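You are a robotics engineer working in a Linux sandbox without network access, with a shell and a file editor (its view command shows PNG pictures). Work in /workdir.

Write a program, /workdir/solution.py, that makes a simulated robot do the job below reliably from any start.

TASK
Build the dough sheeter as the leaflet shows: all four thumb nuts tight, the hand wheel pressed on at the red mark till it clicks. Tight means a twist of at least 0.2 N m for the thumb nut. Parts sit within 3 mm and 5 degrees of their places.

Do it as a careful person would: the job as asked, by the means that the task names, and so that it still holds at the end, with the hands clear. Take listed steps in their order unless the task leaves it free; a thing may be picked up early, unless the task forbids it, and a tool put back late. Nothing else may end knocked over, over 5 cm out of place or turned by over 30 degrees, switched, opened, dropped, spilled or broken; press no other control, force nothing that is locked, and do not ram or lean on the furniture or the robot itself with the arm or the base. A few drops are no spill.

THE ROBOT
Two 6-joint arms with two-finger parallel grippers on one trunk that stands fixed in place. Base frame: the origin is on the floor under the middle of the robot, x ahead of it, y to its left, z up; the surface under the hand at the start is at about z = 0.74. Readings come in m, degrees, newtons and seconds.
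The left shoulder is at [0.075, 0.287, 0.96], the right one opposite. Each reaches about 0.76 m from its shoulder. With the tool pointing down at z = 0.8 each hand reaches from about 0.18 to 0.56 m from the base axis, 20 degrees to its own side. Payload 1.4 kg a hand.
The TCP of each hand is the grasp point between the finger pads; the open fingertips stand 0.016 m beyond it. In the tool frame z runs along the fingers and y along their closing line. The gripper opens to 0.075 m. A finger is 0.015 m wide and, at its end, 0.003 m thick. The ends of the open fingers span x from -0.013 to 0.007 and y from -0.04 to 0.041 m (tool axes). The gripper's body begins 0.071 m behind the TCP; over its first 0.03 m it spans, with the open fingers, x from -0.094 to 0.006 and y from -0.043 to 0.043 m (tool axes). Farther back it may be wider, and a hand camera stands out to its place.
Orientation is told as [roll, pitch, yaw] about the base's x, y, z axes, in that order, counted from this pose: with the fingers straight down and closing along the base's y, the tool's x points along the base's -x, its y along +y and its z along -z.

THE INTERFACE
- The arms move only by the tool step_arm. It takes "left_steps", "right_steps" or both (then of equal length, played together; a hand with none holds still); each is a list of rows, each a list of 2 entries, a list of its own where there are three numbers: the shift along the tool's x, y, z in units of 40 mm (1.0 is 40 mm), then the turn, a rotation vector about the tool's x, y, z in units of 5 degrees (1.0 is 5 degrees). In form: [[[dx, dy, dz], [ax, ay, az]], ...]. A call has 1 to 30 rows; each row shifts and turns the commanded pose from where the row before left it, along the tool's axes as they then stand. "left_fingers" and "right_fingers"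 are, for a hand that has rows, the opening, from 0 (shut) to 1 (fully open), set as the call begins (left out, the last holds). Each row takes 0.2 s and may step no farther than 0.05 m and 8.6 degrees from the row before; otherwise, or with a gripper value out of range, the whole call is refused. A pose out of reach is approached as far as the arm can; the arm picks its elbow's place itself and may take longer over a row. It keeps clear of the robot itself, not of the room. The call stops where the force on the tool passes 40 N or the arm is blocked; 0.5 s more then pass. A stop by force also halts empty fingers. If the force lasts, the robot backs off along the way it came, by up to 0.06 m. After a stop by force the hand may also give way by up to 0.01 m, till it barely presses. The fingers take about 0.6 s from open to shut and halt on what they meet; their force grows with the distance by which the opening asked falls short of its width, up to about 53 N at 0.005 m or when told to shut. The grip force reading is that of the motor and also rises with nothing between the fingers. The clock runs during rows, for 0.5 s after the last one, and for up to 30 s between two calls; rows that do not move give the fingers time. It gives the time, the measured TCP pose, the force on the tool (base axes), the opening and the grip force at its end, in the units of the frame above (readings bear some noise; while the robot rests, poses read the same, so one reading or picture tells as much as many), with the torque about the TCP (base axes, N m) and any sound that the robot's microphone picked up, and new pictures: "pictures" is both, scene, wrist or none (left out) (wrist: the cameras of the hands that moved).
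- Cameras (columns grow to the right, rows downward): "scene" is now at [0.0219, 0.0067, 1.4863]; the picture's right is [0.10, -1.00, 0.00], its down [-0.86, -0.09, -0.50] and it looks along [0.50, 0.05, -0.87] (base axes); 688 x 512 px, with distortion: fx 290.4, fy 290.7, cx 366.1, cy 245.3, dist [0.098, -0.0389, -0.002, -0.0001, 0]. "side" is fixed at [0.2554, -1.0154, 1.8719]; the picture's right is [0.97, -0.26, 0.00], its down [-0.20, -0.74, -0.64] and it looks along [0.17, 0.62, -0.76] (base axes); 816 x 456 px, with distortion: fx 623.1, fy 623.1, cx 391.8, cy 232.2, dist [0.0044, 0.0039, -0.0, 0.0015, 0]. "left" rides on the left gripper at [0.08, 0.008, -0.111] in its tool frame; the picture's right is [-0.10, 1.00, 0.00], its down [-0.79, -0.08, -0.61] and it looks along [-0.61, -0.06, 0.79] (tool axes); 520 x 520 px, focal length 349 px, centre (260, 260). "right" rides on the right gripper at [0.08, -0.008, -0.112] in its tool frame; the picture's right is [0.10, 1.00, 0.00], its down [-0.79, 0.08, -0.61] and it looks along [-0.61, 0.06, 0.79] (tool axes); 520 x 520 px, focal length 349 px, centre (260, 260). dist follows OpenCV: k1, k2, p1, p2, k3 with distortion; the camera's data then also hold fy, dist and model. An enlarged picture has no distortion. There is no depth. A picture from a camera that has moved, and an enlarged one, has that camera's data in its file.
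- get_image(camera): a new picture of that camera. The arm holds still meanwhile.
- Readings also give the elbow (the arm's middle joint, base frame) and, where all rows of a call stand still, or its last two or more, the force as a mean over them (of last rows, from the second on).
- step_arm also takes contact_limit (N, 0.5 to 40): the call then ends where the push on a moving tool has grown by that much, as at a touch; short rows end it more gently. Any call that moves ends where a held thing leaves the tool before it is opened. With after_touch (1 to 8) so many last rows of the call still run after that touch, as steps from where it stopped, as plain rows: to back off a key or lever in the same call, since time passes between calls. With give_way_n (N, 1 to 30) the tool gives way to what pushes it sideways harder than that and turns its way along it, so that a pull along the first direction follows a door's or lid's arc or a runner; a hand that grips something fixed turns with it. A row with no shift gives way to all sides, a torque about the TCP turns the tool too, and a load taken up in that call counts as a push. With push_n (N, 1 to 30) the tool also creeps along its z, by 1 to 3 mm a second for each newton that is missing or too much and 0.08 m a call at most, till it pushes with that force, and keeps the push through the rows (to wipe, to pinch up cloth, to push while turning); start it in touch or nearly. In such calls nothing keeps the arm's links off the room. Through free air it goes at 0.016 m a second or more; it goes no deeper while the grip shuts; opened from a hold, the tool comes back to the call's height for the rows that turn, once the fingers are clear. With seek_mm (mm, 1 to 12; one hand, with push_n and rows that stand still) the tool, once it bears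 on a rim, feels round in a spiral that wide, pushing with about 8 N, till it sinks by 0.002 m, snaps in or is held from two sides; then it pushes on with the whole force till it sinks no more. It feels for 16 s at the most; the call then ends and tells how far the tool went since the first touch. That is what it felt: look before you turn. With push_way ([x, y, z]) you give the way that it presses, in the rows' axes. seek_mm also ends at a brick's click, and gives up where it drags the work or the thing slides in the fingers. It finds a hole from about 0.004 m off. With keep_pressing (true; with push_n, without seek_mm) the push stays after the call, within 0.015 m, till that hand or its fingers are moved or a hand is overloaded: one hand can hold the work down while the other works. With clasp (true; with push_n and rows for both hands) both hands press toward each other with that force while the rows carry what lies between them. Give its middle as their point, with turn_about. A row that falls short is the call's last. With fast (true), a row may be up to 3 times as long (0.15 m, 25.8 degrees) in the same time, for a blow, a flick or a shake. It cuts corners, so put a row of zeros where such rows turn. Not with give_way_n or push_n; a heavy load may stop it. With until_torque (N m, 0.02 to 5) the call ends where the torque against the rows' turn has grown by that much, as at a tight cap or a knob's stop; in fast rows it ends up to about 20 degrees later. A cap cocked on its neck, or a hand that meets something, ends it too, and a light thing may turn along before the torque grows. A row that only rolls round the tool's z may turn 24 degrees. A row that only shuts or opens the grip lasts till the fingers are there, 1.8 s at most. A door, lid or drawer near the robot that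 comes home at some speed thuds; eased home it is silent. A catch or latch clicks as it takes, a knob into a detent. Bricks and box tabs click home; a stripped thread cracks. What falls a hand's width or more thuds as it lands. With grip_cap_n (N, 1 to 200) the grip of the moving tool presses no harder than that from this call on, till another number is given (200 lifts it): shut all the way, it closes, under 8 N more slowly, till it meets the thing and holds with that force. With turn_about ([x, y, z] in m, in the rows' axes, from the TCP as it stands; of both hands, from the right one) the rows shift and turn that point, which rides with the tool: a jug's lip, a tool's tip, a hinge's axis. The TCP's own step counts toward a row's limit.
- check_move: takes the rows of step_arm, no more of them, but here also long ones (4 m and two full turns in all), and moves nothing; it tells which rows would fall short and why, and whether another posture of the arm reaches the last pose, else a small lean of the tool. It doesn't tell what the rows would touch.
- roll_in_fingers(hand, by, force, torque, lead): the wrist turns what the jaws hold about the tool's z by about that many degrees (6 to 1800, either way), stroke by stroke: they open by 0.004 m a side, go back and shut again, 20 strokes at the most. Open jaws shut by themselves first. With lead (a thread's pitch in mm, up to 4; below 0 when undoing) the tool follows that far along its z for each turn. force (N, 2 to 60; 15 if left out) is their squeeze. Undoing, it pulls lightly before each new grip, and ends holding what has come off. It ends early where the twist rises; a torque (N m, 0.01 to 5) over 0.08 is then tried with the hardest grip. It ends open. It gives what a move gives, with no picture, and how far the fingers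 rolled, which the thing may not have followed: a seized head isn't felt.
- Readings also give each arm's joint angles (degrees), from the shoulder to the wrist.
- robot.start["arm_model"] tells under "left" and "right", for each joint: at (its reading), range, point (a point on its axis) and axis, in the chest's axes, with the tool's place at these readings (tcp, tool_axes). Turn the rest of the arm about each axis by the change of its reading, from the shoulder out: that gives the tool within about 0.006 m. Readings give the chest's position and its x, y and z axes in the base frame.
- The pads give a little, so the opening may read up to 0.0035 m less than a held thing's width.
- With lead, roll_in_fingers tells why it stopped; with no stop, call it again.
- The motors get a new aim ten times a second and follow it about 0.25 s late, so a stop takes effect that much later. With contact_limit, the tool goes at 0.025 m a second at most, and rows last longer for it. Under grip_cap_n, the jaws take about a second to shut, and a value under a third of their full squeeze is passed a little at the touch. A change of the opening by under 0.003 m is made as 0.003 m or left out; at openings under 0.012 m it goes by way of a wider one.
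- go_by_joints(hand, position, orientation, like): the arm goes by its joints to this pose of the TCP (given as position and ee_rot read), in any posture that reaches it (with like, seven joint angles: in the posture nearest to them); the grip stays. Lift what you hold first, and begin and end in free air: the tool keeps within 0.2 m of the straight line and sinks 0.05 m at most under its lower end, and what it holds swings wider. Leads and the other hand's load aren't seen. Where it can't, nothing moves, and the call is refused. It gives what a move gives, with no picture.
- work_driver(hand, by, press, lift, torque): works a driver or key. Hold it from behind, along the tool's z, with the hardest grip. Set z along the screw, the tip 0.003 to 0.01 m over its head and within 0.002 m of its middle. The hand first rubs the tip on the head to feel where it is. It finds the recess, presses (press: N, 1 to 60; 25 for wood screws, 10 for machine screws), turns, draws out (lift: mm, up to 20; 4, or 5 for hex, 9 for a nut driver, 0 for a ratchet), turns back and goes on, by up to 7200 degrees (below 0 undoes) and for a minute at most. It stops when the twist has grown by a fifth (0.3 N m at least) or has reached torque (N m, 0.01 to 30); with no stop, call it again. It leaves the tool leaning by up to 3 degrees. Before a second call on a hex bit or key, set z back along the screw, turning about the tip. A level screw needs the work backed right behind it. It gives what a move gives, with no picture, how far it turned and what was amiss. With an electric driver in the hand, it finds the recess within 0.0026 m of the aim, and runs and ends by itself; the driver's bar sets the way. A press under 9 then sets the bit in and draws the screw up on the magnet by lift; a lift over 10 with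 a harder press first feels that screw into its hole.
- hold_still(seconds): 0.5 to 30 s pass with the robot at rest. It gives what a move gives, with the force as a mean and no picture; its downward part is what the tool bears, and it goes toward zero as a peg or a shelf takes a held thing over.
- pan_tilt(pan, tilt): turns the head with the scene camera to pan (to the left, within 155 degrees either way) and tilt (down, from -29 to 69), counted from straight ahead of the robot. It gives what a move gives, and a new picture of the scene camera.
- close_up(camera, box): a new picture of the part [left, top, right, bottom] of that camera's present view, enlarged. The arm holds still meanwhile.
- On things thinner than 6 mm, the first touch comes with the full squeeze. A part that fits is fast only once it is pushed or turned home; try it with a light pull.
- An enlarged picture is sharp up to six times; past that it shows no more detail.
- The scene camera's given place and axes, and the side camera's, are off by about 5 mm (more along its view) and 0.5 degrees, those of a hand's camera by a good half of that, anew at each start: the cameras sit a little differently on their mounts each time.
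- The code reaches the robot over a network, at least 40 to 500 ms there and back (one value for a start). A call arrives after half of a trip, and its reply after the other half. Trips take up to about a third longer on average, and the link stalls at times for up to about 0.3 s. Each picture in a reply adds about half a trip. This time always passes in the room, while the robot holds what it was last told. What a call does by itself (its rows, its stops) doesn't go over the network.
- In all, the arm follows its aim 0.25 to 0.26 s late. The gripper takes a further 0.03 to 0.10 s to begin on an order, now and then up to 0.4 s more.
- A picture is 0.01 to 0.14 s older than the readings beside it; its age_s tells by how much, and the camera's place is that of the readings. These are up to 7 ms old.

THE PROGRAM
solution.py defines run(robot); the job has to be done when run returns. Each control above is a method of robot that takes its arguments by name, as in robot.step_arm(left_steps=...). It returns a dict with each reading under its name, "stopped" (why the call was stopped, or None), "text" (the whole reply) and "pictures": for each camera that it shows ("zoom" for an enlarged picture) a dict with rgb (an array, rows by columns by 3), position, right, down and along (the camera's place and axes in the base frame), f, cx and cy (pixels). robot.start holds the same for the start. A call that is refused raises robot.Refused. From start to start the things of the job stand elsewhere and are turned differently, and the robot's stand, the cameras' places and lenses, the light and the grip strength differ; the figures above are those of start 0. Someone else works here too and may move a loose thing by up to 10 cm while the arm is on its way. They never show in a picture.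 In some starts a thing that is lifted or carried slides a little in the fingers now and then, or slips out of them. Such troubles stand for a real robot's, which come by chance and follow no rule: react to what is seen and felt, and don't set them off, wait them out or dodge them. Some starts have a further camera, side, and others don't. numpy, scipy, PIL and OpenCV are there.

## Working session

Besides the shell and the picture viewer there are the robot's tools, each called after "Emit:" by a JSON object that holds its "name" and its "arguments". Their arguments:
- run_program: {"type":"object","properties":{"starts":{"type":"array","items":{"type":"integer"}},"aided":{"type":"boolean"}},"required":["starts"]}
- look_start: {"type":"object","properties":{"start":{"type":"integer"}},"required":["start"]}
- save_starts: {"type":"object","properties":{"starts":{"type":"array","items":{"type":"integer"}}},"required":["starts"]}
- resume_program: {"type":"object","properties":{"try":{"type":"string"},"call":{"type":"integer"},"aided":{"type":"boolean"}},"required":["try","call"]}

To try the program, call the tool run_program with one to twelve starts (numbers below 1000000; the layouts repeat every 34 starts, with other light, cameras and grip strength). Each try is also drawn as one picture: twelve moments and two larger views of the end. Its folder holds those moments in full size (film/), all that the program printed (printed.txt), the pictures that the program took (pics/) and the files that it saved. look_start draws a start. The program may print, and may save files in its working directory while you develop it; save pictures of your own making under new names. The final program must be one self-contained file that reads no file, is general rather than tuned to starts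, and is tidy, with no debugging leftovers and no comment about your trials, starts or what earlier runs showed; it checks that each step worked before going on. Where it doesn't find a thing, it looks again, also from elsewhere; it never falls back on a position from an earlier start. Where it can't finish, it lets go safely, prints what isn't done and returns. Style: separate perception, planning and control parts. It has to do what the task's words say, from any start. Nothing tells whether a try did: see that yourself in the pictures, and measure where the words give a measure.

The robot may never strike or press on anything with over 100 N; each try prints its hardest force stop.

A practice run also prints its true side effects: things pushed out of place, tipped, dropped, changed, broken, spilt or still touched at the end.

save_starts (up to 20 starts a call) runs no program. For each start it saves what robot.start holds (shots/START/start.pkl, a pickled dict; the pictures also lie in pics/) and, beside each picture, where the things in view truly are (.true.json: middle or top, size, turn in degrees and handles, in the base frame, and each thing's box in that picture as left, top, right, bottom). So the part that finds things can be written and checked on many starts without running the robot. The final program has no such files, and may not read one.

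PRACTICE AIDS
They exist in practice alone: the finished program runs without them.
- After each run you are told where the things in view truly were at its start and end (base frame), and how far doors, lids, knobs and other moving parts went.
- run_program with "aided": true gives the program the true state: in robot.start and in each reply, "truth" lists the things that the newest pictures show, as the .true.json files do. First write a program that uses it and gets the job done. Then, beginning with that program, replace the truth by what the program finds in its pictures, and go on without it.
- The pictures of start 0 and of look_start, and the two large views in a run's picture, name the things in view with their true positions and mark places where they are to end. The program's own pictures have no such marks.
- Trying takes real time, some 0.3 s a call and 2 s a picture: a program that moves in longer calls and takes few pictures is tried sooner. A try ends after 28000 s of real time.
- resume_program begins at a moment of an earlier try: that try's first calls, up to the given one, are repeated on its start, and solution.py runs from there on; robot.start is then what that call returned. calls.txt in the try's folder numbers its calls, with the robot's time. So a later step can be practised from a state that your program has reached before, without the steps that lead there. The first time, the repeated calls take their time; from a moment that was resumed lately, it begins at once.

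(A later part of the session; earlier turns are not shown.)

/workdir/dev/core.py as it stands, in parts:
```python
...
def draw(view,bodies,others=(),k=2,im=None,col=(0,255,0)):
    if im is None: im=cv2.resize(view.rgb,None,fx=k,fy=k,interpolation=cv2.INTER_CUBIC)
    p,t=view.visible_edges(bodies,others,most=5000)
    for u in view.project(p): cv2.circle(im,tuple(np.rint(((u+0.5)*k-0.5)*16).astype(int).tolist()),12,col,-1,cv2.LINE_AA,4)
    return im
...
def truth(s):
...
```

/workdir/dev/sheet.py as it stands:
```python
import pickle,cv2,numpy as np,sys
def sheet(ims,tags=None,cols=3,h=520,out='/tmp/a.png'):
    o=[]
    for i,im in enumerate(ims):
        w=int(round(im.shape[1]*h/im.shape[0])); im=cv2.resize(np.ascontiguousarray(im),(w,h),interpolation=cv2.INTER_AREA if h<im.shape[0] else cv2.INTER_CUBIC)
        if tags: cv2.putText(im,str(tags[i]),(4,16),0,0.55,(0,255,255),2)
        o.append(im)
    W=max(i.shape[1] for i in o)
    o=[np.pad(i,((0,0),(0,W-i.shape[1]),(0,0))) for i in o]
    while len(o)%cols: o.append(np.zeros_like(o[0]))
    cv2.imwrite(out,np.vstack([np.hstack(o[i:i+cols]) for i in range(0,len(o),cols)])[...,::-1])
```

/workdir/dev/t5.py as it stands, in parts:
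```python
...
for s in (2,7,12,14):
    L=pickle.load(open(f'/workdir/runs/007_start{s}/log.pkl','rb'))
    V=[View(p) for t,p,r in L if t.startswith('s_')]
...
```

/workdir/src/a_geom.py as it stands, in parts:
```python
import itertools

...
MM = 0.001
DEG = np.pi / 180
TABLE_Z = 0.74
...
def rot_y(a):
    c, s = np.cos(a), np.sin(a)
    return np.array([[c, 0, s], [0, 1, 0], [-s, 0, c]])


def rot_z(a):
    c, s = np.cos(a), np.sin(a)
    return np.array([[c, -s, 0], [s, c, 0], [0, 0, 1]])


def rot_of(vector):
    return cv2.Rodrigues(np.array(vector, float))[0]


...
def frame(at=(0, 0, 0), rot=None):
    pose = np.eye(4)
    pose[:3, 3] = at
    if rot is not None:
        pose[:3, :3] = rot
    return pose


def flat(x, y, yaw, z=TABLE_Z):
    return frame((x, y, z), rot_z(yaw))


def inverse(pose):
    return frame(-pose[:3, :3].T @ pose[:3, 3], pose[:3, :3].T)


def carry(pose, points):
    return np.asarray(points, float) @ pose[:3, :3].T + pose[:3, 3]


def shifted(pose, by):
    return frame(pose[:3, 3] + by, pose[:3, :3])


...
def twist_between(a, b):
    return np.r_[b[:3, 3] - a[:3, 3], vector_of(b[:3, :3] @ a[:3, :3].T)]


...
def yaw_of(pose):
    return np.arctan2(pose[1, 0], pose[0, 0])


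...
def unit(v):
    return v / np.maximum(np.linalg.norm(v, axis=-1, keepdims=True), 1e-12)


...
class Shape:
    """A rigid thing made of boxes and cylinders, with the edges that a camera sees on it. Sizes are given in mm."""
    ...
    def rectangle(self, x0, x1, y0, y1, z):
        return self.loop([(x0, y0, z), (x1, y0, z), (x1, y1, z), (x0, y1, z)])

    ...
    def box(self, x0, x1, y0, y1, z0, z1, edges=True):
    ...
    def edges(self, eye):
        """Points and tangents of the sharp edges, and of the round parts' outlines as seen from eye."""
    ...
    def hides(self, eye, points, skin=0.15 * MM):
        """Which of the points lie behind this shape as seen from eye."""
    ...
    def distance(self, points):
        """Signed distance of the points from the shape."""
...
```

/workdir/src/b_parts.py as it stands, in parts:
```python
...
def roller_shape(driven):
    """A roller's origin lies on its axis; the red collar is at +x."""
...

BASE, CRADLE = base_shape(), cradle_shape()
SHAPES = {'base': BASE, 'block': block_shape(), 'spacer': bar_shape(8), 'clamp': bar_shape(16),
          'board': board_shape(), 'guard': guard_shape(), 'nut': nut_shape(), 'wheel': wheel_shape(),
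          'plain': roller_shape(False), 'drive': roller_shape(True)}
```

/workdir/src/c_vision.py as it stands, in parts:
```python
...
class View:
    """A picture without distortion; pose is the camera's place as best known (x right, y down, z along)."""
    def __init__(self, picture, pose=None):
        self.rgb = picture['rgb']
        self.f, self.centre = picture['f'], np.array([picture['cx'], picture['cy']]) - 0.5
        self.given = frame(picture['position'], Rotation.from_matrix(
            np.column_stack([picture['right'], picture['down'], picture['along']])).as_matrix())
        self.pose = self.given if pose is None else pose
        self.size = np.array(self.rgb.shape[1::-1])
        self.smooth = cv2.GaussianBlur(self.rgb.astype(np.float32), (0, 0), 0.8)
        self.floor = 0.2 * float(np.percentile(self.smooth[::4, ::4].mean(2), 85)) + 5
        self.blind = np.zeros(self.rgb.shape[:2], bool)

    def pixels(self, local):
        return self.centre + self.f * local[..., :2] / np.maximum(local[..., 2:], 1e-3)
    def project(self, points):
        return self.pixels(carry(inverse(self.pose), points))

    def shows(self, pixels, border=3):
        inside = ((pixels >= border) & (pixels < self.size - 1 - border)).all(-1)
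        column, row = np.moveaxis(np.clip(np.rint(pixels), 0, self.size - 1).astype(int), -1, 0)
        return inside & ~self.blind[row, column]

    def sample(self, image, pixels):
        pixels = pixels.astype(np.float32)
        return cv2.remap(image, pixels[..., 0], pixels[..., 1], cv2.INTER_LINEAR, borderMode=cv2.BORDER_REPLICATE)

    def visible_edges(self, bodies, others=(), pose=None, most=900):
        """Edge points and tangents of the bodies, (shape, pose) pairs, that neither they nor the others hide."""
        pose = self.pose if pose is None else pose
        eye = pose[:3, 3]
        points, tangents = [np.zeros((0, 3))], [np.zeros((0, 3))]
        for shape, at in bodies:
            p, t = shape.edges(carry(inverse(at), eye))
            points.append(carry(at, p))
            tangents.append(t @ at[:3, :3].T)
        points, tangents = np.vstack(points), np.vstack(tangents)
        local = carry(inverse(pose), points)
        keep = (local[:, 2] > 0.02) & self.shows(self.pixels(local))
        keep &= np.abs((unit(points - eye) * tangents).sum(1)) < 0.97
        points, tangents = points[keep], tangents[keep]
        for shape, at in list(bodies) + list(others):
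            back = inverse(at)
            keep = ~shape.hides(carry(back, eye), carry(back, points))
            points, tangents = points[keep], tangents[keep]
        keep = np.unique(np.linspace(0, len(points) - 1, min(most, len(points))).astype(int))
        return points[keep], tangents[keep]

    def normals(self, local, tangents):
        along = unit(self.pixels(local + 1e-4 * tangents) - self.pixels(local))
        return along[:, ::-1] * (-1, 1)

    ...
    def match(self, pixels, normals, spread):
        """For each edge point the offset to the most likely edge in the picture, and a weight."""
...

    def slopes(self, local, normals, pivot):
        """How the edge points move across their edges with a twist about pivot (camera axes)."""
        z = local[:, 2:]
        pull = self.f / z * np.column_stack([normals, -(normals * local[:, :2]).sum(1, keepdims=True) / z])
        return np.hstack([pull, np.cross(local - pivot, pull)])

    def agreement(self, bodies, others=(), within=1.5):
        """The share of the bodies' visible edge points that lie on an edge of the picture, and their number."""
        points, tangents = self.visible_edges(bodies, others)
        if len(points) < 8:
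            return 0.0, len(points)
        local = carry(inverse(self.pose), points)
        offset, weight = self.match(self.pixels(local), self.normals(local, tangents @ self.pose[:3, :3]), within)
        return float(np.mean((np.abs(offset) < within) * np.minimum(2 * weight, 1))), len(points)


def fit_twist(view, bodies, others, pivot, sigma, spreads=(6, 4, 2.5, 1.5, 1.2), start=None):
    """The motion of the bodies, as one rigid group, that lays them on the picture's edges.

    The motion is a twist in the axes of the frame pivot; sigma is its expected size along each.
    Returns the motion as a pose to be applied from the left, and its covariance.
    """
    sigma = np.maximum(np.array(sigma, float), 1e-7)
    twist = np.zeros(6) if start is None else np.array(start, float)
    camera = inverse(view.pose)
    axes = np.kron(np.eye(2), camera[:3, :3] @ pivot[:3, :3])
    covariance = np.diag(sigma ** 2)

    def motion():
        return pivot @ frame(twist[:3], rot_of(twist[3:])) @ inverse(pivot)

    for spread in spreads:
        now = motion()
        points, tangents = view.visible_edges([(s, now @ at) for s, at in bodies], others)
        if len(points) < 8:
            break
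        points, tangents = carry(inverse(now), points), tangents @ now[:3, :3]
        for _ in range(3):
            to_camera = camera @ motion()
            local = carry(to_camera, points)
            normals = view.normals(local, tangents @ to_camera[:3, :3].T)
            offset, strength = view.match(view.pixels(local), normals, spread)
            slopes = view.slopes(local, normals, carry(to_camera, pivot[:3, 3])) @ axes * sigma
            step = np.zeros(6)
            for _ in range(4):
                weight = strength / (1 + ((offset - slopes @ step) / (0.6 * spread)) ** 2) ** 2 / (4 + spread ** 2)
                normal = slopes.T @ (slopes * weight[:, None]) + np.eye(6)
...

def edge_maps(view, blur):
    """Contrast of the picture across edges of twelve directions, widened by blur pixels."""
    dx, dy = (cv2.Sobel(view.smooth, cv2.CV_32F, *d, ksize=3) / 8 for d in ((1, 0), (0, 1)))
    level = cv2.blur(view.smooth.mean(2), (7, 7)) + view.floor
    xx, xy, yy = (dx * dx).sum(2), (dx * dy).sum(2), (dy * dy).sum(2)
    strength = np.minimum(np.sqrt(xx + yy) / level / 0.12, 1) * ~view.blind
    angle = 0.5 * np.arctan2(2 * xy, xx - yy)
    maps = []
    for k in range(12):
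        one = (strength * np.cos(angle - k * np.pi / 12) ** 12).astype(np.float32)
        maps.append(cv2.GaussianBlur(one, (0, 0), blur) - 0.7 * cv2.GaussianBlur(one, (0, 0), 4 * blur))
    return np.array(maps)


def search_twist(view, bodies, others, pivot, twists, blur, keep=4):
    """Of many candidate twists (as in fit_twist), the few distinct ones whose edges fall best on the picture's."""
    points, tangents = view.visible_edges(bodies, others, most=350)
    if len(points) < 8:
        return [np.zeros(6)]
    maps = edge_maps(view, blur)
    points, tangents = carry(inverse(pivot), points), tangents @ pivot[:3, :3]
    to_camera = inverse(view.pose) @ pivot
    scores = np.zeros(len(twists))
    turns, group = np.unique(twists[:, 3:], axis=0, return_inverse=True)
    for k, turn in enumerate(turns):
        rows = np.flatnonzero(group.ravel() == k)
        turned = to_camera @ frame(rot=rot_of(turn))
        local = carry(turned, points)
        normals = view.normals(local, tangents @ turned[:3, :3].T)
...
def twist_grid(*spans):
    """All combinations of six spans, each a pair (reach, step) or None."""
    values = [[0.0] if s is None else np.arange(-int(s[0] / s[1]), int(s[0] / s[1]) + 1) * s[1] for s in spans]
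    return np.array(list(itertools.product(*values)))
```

```bash
cd /workdir; python3 - <<'E'
s=open('src/c_vision.py').read()
a=s.index("    def visible_edges"); b=s.index("    def normals")
s=s[:a]+'''    def visible_edges(self, bodies, others=(), most=900):
        """Edge points, tangents and owners of the bodies, (shape, pose) pairs, that nothing hides."""
        eye, camera = self.pose[:3, 3], inverse(self.pose)
        found = [np.zeros((0, 7))]
        for k, (shape, at) in enumerate(bodies):
            p, t = shape.edges(carry(inverse(at), eye))
            found.append(np.column_stack([carry(at, p), t @ at[:3, :3].T, np.full(len(p), k)]))
        found = np.vstack(found)
        local = carry(camera, found[:, :3])
        end_on = np.abs((unit(found[:, :3] - eye) * found[:, 3:6]).sum(1)) > 0.97
        found = thinned(found[(local[:, 2] > 0.02) & self.shows(self.pixels(local)) & ~end_on], 2 * most)
        for shape, at in list(bodies) + list(others):
            back = inverse(at)
            found = found[~shape.hides(carry(back, eye), carry(back, found[:, :3]))]
        found = thinned(found, most)
        return found[:, :3], found[:, 3:6], found[:, 6].astype(int)

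'''+s[b:]
a=s.index("    def agreement"); b=s.index("def edge_maps")
s=s[:a]+'''    def agreement(self, bodies, others=(), within=1.5):
        """For each body, how many of its visible edge points lie on an edge of the picture, and how many there are."""
        points, tangents, owner = self.visible_edges(bodies, others, 1500)
        hits = np.zeros(len(points))
        if len(points):
            local = carry(inverse(self.pose), points)
            offset, weight = self.match(self.pixels(local), self.normals(local, tangents @ self.pose[:3, :3]), within)
            hits = (np.abs(offset) < within) * np.minimum(2 * weight, 1)
        return np.bincount(owner, hits, len(bodies)), np.bincount(owner, minlength=len(bodies))

    def share(self, bodies, others=(), within=1.5):
        hits, counts = self.agreement(bodies, others, within)
        return hits.sum() / (counts.sum() + 5)


def thinned(rows, most):
    return rows if len(rows) <= most else rows[np.linspace(0, len(rows) - 1, most).astype(int)]


def twist_pose(twist):
    return frame(twist[:3], rot_of(twist[3:]))


Fit = collections.namedtuple('Fit', 'motion covariance poses')


def fit_edges(views, bodies, others, pivot, sigma, slack=None, start=None, spreads=(5, 3, 2, 1.3)):
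    """Lays the bodies on the edges in the views.

    They move as one group by a twist in the axes of the frame pivot, whose expected size is sigma; where slack gives
    such sizes for each body, each also moves by itself in its own axes. The answer holds the group's motion (a pose
    to apply from the left), the covariance of its twist, and the bodies' poses before that motion.
    """
    sizes = np.maximum(np.array([sigma] + list(slack or ()), float), 1e-7).ravel()
    twists = np.zeros(len(sizes))
    if start is not None:
        twists[:6] = start
    normal = np.eye(len(sizes))

    def state():
        own = [at @ twist_pose(twists[6 * k + 6:6 * k + 12]) if slack else at for k, (_, at) in enumerate(bodies)]
        return pivot @ twist_pose(twists[:6]) @ inverse(pivot), own

    def measure(view, points, tangents, owner, spread):
        motion, own = state()
        to_camera = inverse(view.pose) @ motion
        each = (to_camera @ np.array(own))[owner]
        local = np.einsum('nij,nj->ni', each[:, :3, :3], points) + each[:, :3, 3]
        normals = view.normals(local, np.einsum('nij,nj->ni', each[:, :3, :3], tangents))
        slopes = np.zeros((len(points), len(sizes) // 6, 2, 3))
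        group = to_camera @ pivot
        slopes[:, 0] = view.slopes(local, normals, group[:3, 3]) @ view.pose[:3, :3].T @ pivot[:3, :3]
        if slack:
            slopes[np.arange(len(points)), owner + 1] = view.slopes(local, normals, each[:, :3, 3]) @ each[:, :3, :3]
        return (slopes.reshape(len(points), -1) * sizes, *view.match(view.pixels(local), normals, spread))

    for spread in spreads:
        motion, own = state()
        now = [(shape, motion @ at) for (shape, _), at in zip(bodies, own)]
        back = np.array([inverse(at) for _, at in now])
        seen = []
        for view in views:
            points, tangents, owner = view.visible_edges(now, others)
            if len(points) >= 8:
                seen.append((view, np.einsum('nij,nj->ni', back[owner, :3, :3], points) + back[owner, :3, 3],
                             np.einsum('nij,nj->ni', back[owner, :3, :3], tangents), owner))
        for _ in range(3 if seen else 0):
            slopes, offset, strength = (np.concatenate(x) for x in zip(*(measure(*one, spread) for one in seen)))
            step = np.zeros(len(sizes))
            for _ in range(3):
                weight = strength / (1 + ((offset - slopes @ step) / (0.7 * spread)) ** 2) ** 2 / (2 + spread ** 2)
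                normal = slopes.T @ (slopes * weight[:, None]) + np.eye(len(sizes))
                step = np.linalg.solve(normal, slopes.T @ (weight * offset) - twists / sizes)
            twists += step * sizes
    motion, own = state()
    return Fit(motion, (np.linalg.inv(normal) * np.outer(sizes, sizes))[:6, :6], own)


'''+s[b:]
s=s.replace("return np.hstack([pull, np.cross(local - pivot, pull)])","return np.stack([pull, np.cross(local - pivot, pull)], 1)")
s=s.replace("points, tangents = view.visible_edges(bodies, others, most=350)","points, tangents, _ = view.visible_edges(bodies, others, 300)")
s=s.replace("def search_twist(view, bodies, others, pivot, twists, blur, keep=4):","def search_twist(view, bodies, others, pivot, twists, blur, keep=3):")
s=s.replace("(as in fit_twist)","(as in fit_edges)")
s=s.replace("    maps = edge_maps(view, blur)\n","    maps = view.edge_maps(blur)\n")
a=s.index("def edge_maps"); b=s.index("def search_twist")
s=s[:a]+s[b:]
s=s.replace("    def slopes(self",'''    def edge_maps(self, blur):
        """Contrast of the picture across edges of twelve directions, widened by blur pixels."""
        if self.maps[0] != blur:
            dx, dy = (cv2.Sobel(self.smooth, cv2.CV_32F, *d, ksize=3) / 8 for d in ((1, 0), (0, 1)))
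            level = cv2.blur(self.smooth.mean(2), (7, 7)) + self.floor
            xx, xy, yy = (dx * dx).sum(2), (dx * dy).sum(2), (dy * dy).sum(2)
            strength = np.minimum(np.sqrt(xx + yy) / level / 0.12, 1) * ~self.blind
            angle = 0.5 * np.arctan2(2 * xy, xx - yy)
            ways = ((strength * np.exp(3 * np.cos(2 * angle - k * np.pi / 6) - 3)).astype(np.float32) for k in range(12))
            self.maps = blur, np.array([cv2.GaussianBlur(w, (0, 0), blur) - 0.7 * cv2.blur(w, (int(12 * blur) | 1,) * 2)
                                        for w in ways])
        return self.maps[1]

    def slopes(self''')
s=s.replace("        self.blind = np.zeros(self.rgb.shape[:2], bool)\n","        self.blind = np.zeros(self.rgb.shape[:2], bool)\n        self.maps = None, None\n")
open('src/c_vision.py','w').write(s)
s=open('src/a_geom.py').read()
s=s.replace("import itertools","import collections\nimport itertools")
open('src/a_geom.py','w').write(s)
s=open('src/b_parts.py').read()
s=s.replace("BASE, CRADLE =",'''def leaflet_shape():
    """The leaflet's face; it stands on its -x edge and leans back."""
    return Shape(6).box(0, 298, -210, 210, -3, 0, False).rectangle(0, 298, -210, 210, 0)


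LEAFLET_LEAN = frame((0, 0, 2 * MM), rot_y(-60 * DEG))
BASE, CRADLE =''').replace("'drive': roller_shape(True)}","'drive': roller_shape(True), 'leaflet': leaflet_shape()}")
open('src/b_parts.py','w').write(s)
s=open('dev/core.py').read()
s=s.replace("p,t=view.visible_edges(bodies,others,most=5000)","p,t,_=view.visible_edges(bodies,others,most=5000)")
open('dev/core.py','w').write(s)
E
cat > src/d_survey.py <<'E'


# ======================================================================================
# Perception: finding the parts on the table with the head camera
# ======================================================================================

# Colours as logarithms relative to the table's: brightness, red over green, blue over green; then their spreads.
COLOURS = {'table': ((0, 0, 0), (0.3, 0.05, 0.07)), 'white': ((0.3, -0.1, 0.22), (0.22, 0.07, 0.09)),
           'black': ((-1.1, -0.12, 0.25), (0.35, 0.1, 0.14)), 'wood': ((-0.15, 0.13, -0.17), (0.3, 0.06, 0.09)),
           'steel': ((-0.15, -0.11, 0.23), (0.3, 0.06, 0.08)), 'brass': ((-0.4, 0.16, -0.9), (0.5, 0.13, 0.3)),
           'red': ((-1.05, 0.8, 0.13), (0.5, 0.25, 0.2)), 'slate': ((-0.5, -0.18, 0.29), (0.25, 0.07, 0.09))}

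Look = collections.namedtuple('Look', 'colour length width top turn rest probes')
KNOB = (44, 0, 36, 'red')
LOOKS = {
    'base': Look('slate', 180, 260, 10, 360, 0, [(-65, -109, 10, 'red'), (0, 0, 10, 'slate'), (-65, 109, 10, 'slate')]),
    'guard': Look('red', 240, 84, 4, 180, 0, [(-80, 0, 4, 'red'), (0, 0, 27, 'black'), (80, 0, 4, 'red')]),
    'drive': Look('steel', 180, 40, 30, 360, 26, [(125, 0, 10, 'red'), (-60, 0, 19, 'steel')]),
    'plain': Look('steel', 180, 40, 30, 180, 26, [(0, 0, 19, 'steel')]),
    'board': Look('wood', 170, 58, 8, 180, 0, [(-30, 0, 8, 'wood'), (30, 0, 8, 'wood')]),
    'wheel': Look('black', 100, 100, 10, 360, 0, [(0, 0, 25, 'black'), KNOB, KNOB]),
    'block': Look('white', 80, 24, 36, 180, 0, [(-15, 0, 36, 'white'), (15, 0, 36, 'white')]),
    'clamp': Look('black', 80, 24, 16, 180, 0, [(-12, 0, 16, 'black'), (12, 0, 16, 'black')]),
    'spacer': Look('brass', 80, 24, 8, 180, 0, [(-12, 0, 8, 'brass'), (12, 0, 8, 'brass')]),
    'nut': Look('brass', 27, 27, 10, 0, 0, [(0, 8.5, 14, 'brass'), (0, -8.5, 14, 'brass')]),
}
KIT = {'base': 1, 'guard': 1, 'drive': 1, 'plain': 1, 'board': 2, 'wheel': 1, 'block': 4, 'clamp': 2, 'spacer': 2, 'nut': 4}
FOUND_SHARE = 0.5


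class Survey:
    """The table as seen from above, put together from enlarged pictures of the head camera."""

    CELL = 2 * MM
    CORNER = np.array([0.1, -0.8])
    CELLS = (450, 880)

    def __init__(self, views):
        self.views = views
        self.eye = views[0].pose[:3, 3]
        grid = np.moveaxis(np.indices(self.CELLS), 0, -1) * self.CELL + self.CORNER
        grid = np.dstack([grid, np.full(self.CELLS, TABLE_Z)])
        top, depth = np.zeros(grid.shape, np.float32), np.zeros(self.CELLS)
        for view in views:
            pixels = view.project(grid)
            inside = np.minimum(pixels, view.size - 1 - pixels).min(2) * view.shows(pixels)
            better = inside > depth
            top[better], depth[better] = view.sample(view.smooth, pixels)[better], inside[better]
        self.colours = self.classify(top, depth > 0)

    @staticmethod
    def classify(top, seen):
        """How well each cell fits each of the colours."""
        logs = np.log(top + 4)
        tone = np.dstack([logs[..., 1], logs[..., 0] - logs[..., 1], logs[..., 2] - logs[..., 1]])
        warmth = tone[..., 1] - tone[..., 2]
        middle = np.median(tone[seen & (warmth > np.percentile(warmth[seen], 55))], 0)
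        bare = (seen & (np.abs(tone - middle) < (0.7, 0.05, 0.08)).all(2)).astype(np.float32)
        weight = cv2.GaussianBlur(bare, (0, 0), 25)[..., None]
        tone -= (cv2.GaussianBlur(tone * bare[..., None], (0, 0), 25) + 1e-3 * middle) / (weight + 1e-3)
        return {name: (np.exp(-0.125 * (((tone - mean) / spread) ** 2).sum(2) ** 2) * seen).astype(np.float32)
                for name, (mean, spread) in COLOURS.items()}

    def cell_of(self, points):
        """The cell in which the camera sees these points."""
        k = (self.eye[2] - TABLE_Z) / (self.eye[2] - points[..., 2:])
        cell = (self.eye[:2] + k * (points[..., :2] - self.eye[:2]) - self.CORNER) / self.CELL
        return tuple(np.moveaxis(np.clip(np.rint(cell), 0, np.array(self.CELLS) - 1).astype(int), -1, 0))

    def place_of(self, cell, height):
        k = 1 - height / (self.eye[2] - TABLE_Z)
        return self.eye[:2] + k * (np.array(cell) * self.CELL + self.CORNER - self.eye[:2])

    def table_outline(self):
        bare = cv2.morphologyEx((self.colours['table'] > 0.4).astype(np.uint8), cv2.MORPH_OPEN, np.ones((5, 5)))
        outline = max(cv2.findContours(bare, cv2.RETR_EXTERNAL, cv2.CHAIN_APPROX_SIMPLE)[0], key=cv2.contourArea)
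        return (cv2.convexHull(outline)[:, 0, ::-1] * self.CELL + self.CORNER).astype(np.float32)

    def best_view(self, point):
        def depth(view):
            pixel = view.project(point)
            return np.minimum(pixel, view.size - pixel).min()
        return max(self.views, key=depth)

    def patches(self, colour, length, width, yaws, count, ring=False):
        """The cells and yaws at which a patch of that size and colour stands out best."""
        reach = int((np.hypot(length, width) / 2 + 12) * MM / self.CELL)
        u, v = (np.indices((2 * reach + 1,) * 2) - reach) * self.CELL / MM
        best, way = np.full(self.CELLS, -1, np.float32), np.zeros(self.CELLS)
        for yaw in yaws:
            a, b = u * np.cos(yaw) + v * np.sin(yaw), v * np.cos(yaw) - u * np.sin(yaw)
            out = np.hypot(a, b) - length / 2 if length == width else np.maximum(abs(a) - length / 2, abs(b) - width / 2)
            inner, band = (out < 0) & (out > (-12 if ring else -1e3)), (out > 3) & (out < 12)
            score = cv2.filter2D(colour, -1, (inner / inner.sum() - 0.7 * band / band.sum()).astype(np.float32))
            way[score > best] = yaw
            best = np.maximum(best, score)
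        found = []
        while len(found) < count and best.max() > 0.15:
            cell = np.unravel_index(np.argmax(best), self.CELLS)
            found.append((cell, way[cell]))
            cv2.circle(best, (int(cell[1]), int(cell[0])), int(max(width, 30) * 0.6 * MM / self.CELL), -1, -1)
        return found

    def colour_share(self, kind, pose):
        probes = LOOKS[kind].probes
        rows, columns = self.cell_of(carry(pose, np.array([p[:3] for p in probes]) * MM))
        return np.mean([self.colours[p[3]][max(r - 1, 0):r + 2, max(c - 1, 0):c + 2].max()
                        for p, r, c in zip(probes, rows, columns)])

    def settle(self, kind, guess, others, shift, turn):
        """Fits a part that lies near the guess; gives its pose and the share of its edges that the picture bears out."""
        view, bodies, pivot = self.best_view(guess[:3, 3]), [(SHAPES[kind], guess)], frame(guess[:3, 3])
        size = np.linalg.norm(SHAPES[kind].high[:2])
        twists = twist_grid((shift, 2 * MM), (shift, 2 * MM), None, None, None, (turn, 2.5 * MM / size))
        results = []
        for start in search_twist(view, bodies, others, pivot, twists, 2, keep=2):
            fit = fit_edges([view], bodies, others, pivot, (0.01, 0.01, 0.003, 0.005, 0.005, 0.2 * (turn > 0)),
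                            start=start, spreads=(3, 1.5))
            pose = fit.motion @ guess
            results.append((view.share([(SHAPES[kind], pose)], others), pose))
        share, pose = max(results, key=lambda r: r[0])
        on_ray = self.eye + (pose[:3, 3] - self.eye) * (self.eye[2] - guess[2, 3]) / (self.eye[2] - pose[2, 3])
        return share, shifted(frame(guess[:3, 3], rot_z(yaw_of(pose) - yaw_of(guess)) @ guess[:3, :3]), on_ray - guess[:3, 3])

    def find(self, kind, count, known):
        """Up to count parts of a kind that lie on the table clear of the known bodies, the surest first."""
        look = LOOKS[kind]
        yaws = np.arange(0, 180, 9) * DEG if look.length != look.width else [0]
        results = []
        for cell, yaw in self.patches(self.colours[look.colour], look.length, look.width, yaws, count + 4, kind == 'wheel'):
            turns = np.arange(0, 360, 6) if kind == 'wheel' else np.arange(0, max(look.turn, 1), 180)
            guess = max((flat(*self.place_of(cell, look.top * MM), yaw + t * DEG, TABLE_Z + look.rest * MM) for t in turns),
                        key=lambda pose: self.colour_share(kind, pose))
            if not is_taken(guess, known):
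                share, pose = self.settle(kind, guess, known, 10 * MM, 14 * DEG * (look.turn > 0))
                results.append((share * (0.4 + 0.6 * self.colour_share(kind, pose)), pose))
        found = []
        for share, pose in sorted(results, key=lambda r: -r[0]):
            if share > FOUND_SHARE and len(found) < count and not is_taken(pose, known + [(SHAPES[kind], p) for p in found]):
                found.append(pose)
        return found

    def find_leaflet(self, known):
        paper = np.maximum.reduce([self.colours[name] for name in ('white', 'steel', 'slate', 'red')])
        paper = cv2.morphologyEx(paper, cv2.MORPH_CLOSE, np.ones((5, 5)))
        outline = np.rint((self.table_outline() - self.CORNER) / self.CELL).astype(np.int32)[:, ::-1]
        paper *= cv2.fillConvexPoly(np.zeros(self.CELLS, np.float32), outline, 1)
        stains = (cv2.morphologyEx(paper, cv2.MORPH_OPEN, np.ones((31, 31))) > 0.3).astype(np.uint8)
        results = []
        for stain in cv2.findContours(stains, cv2.RETR_EXTERNAL, cv2.CHAIN_APPROX_NONE)[0]:
            points = stain[:, 0, ::-1] * self.CELL + self.CORNER
            for yaw in np.arange(-36, 37, 12) * DEG:
                local = points @ rot_z(yaw)[:2, :2]
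                front = local[local[:, 0] < local[:, 0].min() + 0.05]
                if np.ptp(front[:, 1]) > 0.3:
                    middle = rot_z(yaw)[:2, :2] @ (np.median(front[:, 0]), (front[:, 1].min() + front[:, 1].max()) / 2)
                    results.append(self.settle('leaflet', flat(*middle, yaw) @ LEAFLET_LEAN, known, 30 * MM, 8 * DEG))
        share, pose = max(results, key=lambda r: r[0], default=(0, None))
        return pose if share > FOUND_SHARE else None


def is_taken(pose, bodies):
    middle = pose[:3, 3] * (1, 1, 0) + (0, 0, max(pose[2, 3], TABLE_Z + 5 * MM))
    return any(shape.distance(carry(inverse(at), middle[None]))[0] < 6 * MM for shape, at in bodies)
E
cd dev; cat > t6.py <<'E'
from core import *
ims=[]; OUT={}
for s in (2,7,12,14):
    L=pickle.load(open(f'/workdir/runs/007_start{s}/log.pkl','rb'))
    V=[View(p) for t,p,r in L if t.startswith('s_')]
    t0=time.time(); S=Survey(V); known=[]; kinds=[]
    for k,n in KIT.items():
        f=S.find(k,n,known)
        if len(f)<n: print('missing',k,len(f))
        known+=[(SHAPES[k],p) for p in f]; kinds+=[k]*len(f)
    t1=time.time(); lf=S.find_leaflet(known)
    if lf is None: print('no leaflet')
    else: known.append((SHAPES['leaflet'],lf)); kinds.append('leaflet')
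    t2=time.time()
    fit=fit_edges(V,known,(),V[0].pose,[.005]*3+[.009]*3,[(.01,.01,0,0,0,.05) if k!='leaflet' else (.01,.01,.01,.03,.03,.03) for k in kinds],spreads=(3,2,1.3))
    for v in V: v.pose=inverse(fit.motion)@v.pose
    known=[(a[0],p) for a,p in zip(known,fit.poses)]
    print(s,'t',t1-t0,t2-t1,time.time()-t2,twist_between(V[0].given,V[0].pose)*[1e3,1e3,1e3,57,57,57])
    print([(k,round(S.best_view(p[:3,3]).share([(sh,p)],known),2),round(S.colour_share(k,p),2) if k!='leaflet' else 0) for k,(sh,p) in zip(kinds,known)].__str__().replace('np.float64','').replace('np.float32','').replace("'",'').replace('(','').replace(')',''))
    A=[];Bq=[]
    for k,p in truth(s):
        q=min([b[1] for b,kk in zip(known,kinds) if kk==k],key=lambda q:np.linalg.norm(q[:3,3]-p[:3,3])); A.append(p[:2,3]); Bq.append(q[:2,3])
    A=np.array(A);Bq=np.array(Bq); a=(A-A.mean(0))@[1,1j]; b=(Bq-Bq.mean(0))@[1,1j]; z=np.vdot(a,b)/np.vdot(a,a)
    print(' offset',(Bq-A).mean(0)*1e3,'scale',abs(z),'rot',np.angle(z)/DEG,'res',np.round(np.abs(b-a*z/abs(z))*1e3,1))
    OUT[s]=[(k,p) for k,(sh,p) in zip(kinds,known)]
    im=np.dstack([S.colours['red']+S.colours['brass']+S.colours['white']+.3*S.colours['table'],S.colours['brass']+S.colours['white']+S.colours['wood']*.7+.3*S.colours['table'],S.colours['white']+S.colours['black']+.5*S.colours['steel']])
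    im=np.ascontiguousarray(np.clip(im*255,0,255).astype(np.uint8))
    for sh,p in known: im[S.cell_of(carry(p,sh.edges(carry(inverse(p),S.eye))[0]))]=(0,255,255)
    cv2.polylines(im,[np.rint((S.table_outline()-S.CORNER)/S.CELL).astype(np.int32)[:,::-1]],True,(255,0,255))
    ims.append(im[::-1,::-1])
sheet(ims,None,2,450); pickle.dump(OUT,open('/tmp/worlds.pkl','wb'))
E
python3 t6.py
```

```text
missing block 2
2 t 11.180453062057495 0.5576565265655518 0.9319326877593994 [ 0.7612 -2.7937  2.1728  0.2483  0.1389 -0.0568]
[base, 0.8, 0.99, guard, 0.89, 1.0, drive, 0.83, 0.99, plain, 0.83, 1.0, board, 0.92, 1.0, board, 0.88, 1.0, wheel, 0.8, 1.0, block, 0.83, 1.0, block, 0.81, 1.0, clamp, 0.93, 1.0, clamp, 0.77, 0.99, spacer, 0.96, 1.0, spacer, 0.92, 1.0, nut, 0.77, 1.0, nut, 0.73, 1.0, nut, 0.72, 1.0, nut, 0.73, 1.0, leaflet, 0.66, 0]
 offset [-20.6233  21.5386] scale 0.8818822150260441 rot -5.94144456967845 res [ 58.7  50.5 208.8 201.1  59.1  38.6  33.9  10.8  24.   46.2  39.1  29.1  36.1  24.7  39.5  37.4]
no leaflet
7 t 11.711203575134277 0.5468084812164307 0.8006515502929688 [ 1.3009  0.8989  3.4772 -0.0809  0.1986  0.0057]
[base, 0.82, 1.0, guard, 0.91, 1.0, drive, 0.62, 0.49, plain, 0.82, 1.0, board, 0.9, 1.0, board, 0.89, 1.0, wheel, 0.77, 1.0, block, 0.86, 1.0, block, 0.84, 1.0, block, 0.8, 1.0, block, 0.72, 1.0, clamp, 0.93, 1.0, clamp, 0.78, 1.0, spacer, 0.9, 1.0, spacer, 0.9, 0.93, nut, 0.88, 1.0, nut, 0.9, 1.0, nut, 0.87, 1.0, nut, 0.84, 1.0]
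 offset [0.834  4.3721] scale 0.9997439576781232 rot 0.2270484483074218 res [0.1 0.4 0.2 0.1 0.4 0.2 0.3 0.2 0.4 0.4 0.7 0.7 0.2 0.6 0.5 0.8]
missing block 3
no leaflet
12 t 8.440548658370972 0.6712527275085449 0.9499244689941406 [-2.2066 -1.4317  4.4398  0.0988 -0.0187 -0.0038]
[base, 0.7, 0.99, guard, 0.89, 1.0, drive, 0.75, 0.99, plain, 0.71, 1.0, board, 0.85, 0.98, board, 0.85, 0.99, wheel, 0.77, 1.0, block, 0.9, 0.95, block, 0.79, 0.97, block, 0.75, 1.0, clamp, 0.94, 1.0, clamp, 0.9, 1.0, spacer, 0.94, 0.99, spacer, 0.84, 1.0, nut, 0.79, 1.0, nut, 0.77, 1.0, nut, 0.79, 1.0, nut, 0.76, 1.0]
 offset [-0.5599 -2.7323] scale 1.002025260607063 rot 0.6160094925776506 res [106.9   9.8   9.    8.3   8.9   7.4   5.6   5.2   6.9   8.4   7.8   7.8   7.5   6.4   9.4   8.2]
missing block 3
no leaflet
14 t 12.06896686553955 0.0077936649322509766 0.930227518081665 [ 3.5895  2.4187 -3.7951 -0.1606  0.0987  0.0108]
[base, 0.82, 1.0, guard, 0.95, 1.0, drive, 0.84, 0.98, plain, 0.81, 1.0, board, 0.9, 1.0, board, 0.87, 1.0, wheel, 0.79, 1.0, block, 0.86, 1.0, block, 0.82, 1.0, block, 0.8, 1.0, clamp, 0.95, 1.0, clamp, 0.9, 1.0, spacer, 0.94, 1.0, spacer, 0.83, 1.0, nut, 0.77, 1.0, nut, 0.75, 1.0, nut, 0.75, 1.0, nut, 0.74, 1.0]
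 offset [5.2067 0.6592] scale 0.9909055103594557 rot 1.044775278569723 res [ 9.1 78.6 11.2 12.8  8.3 10.5  7.9  5.8  2.2  7.9  9.8  3.1  5.9  3.5  3.2  1.9]
```

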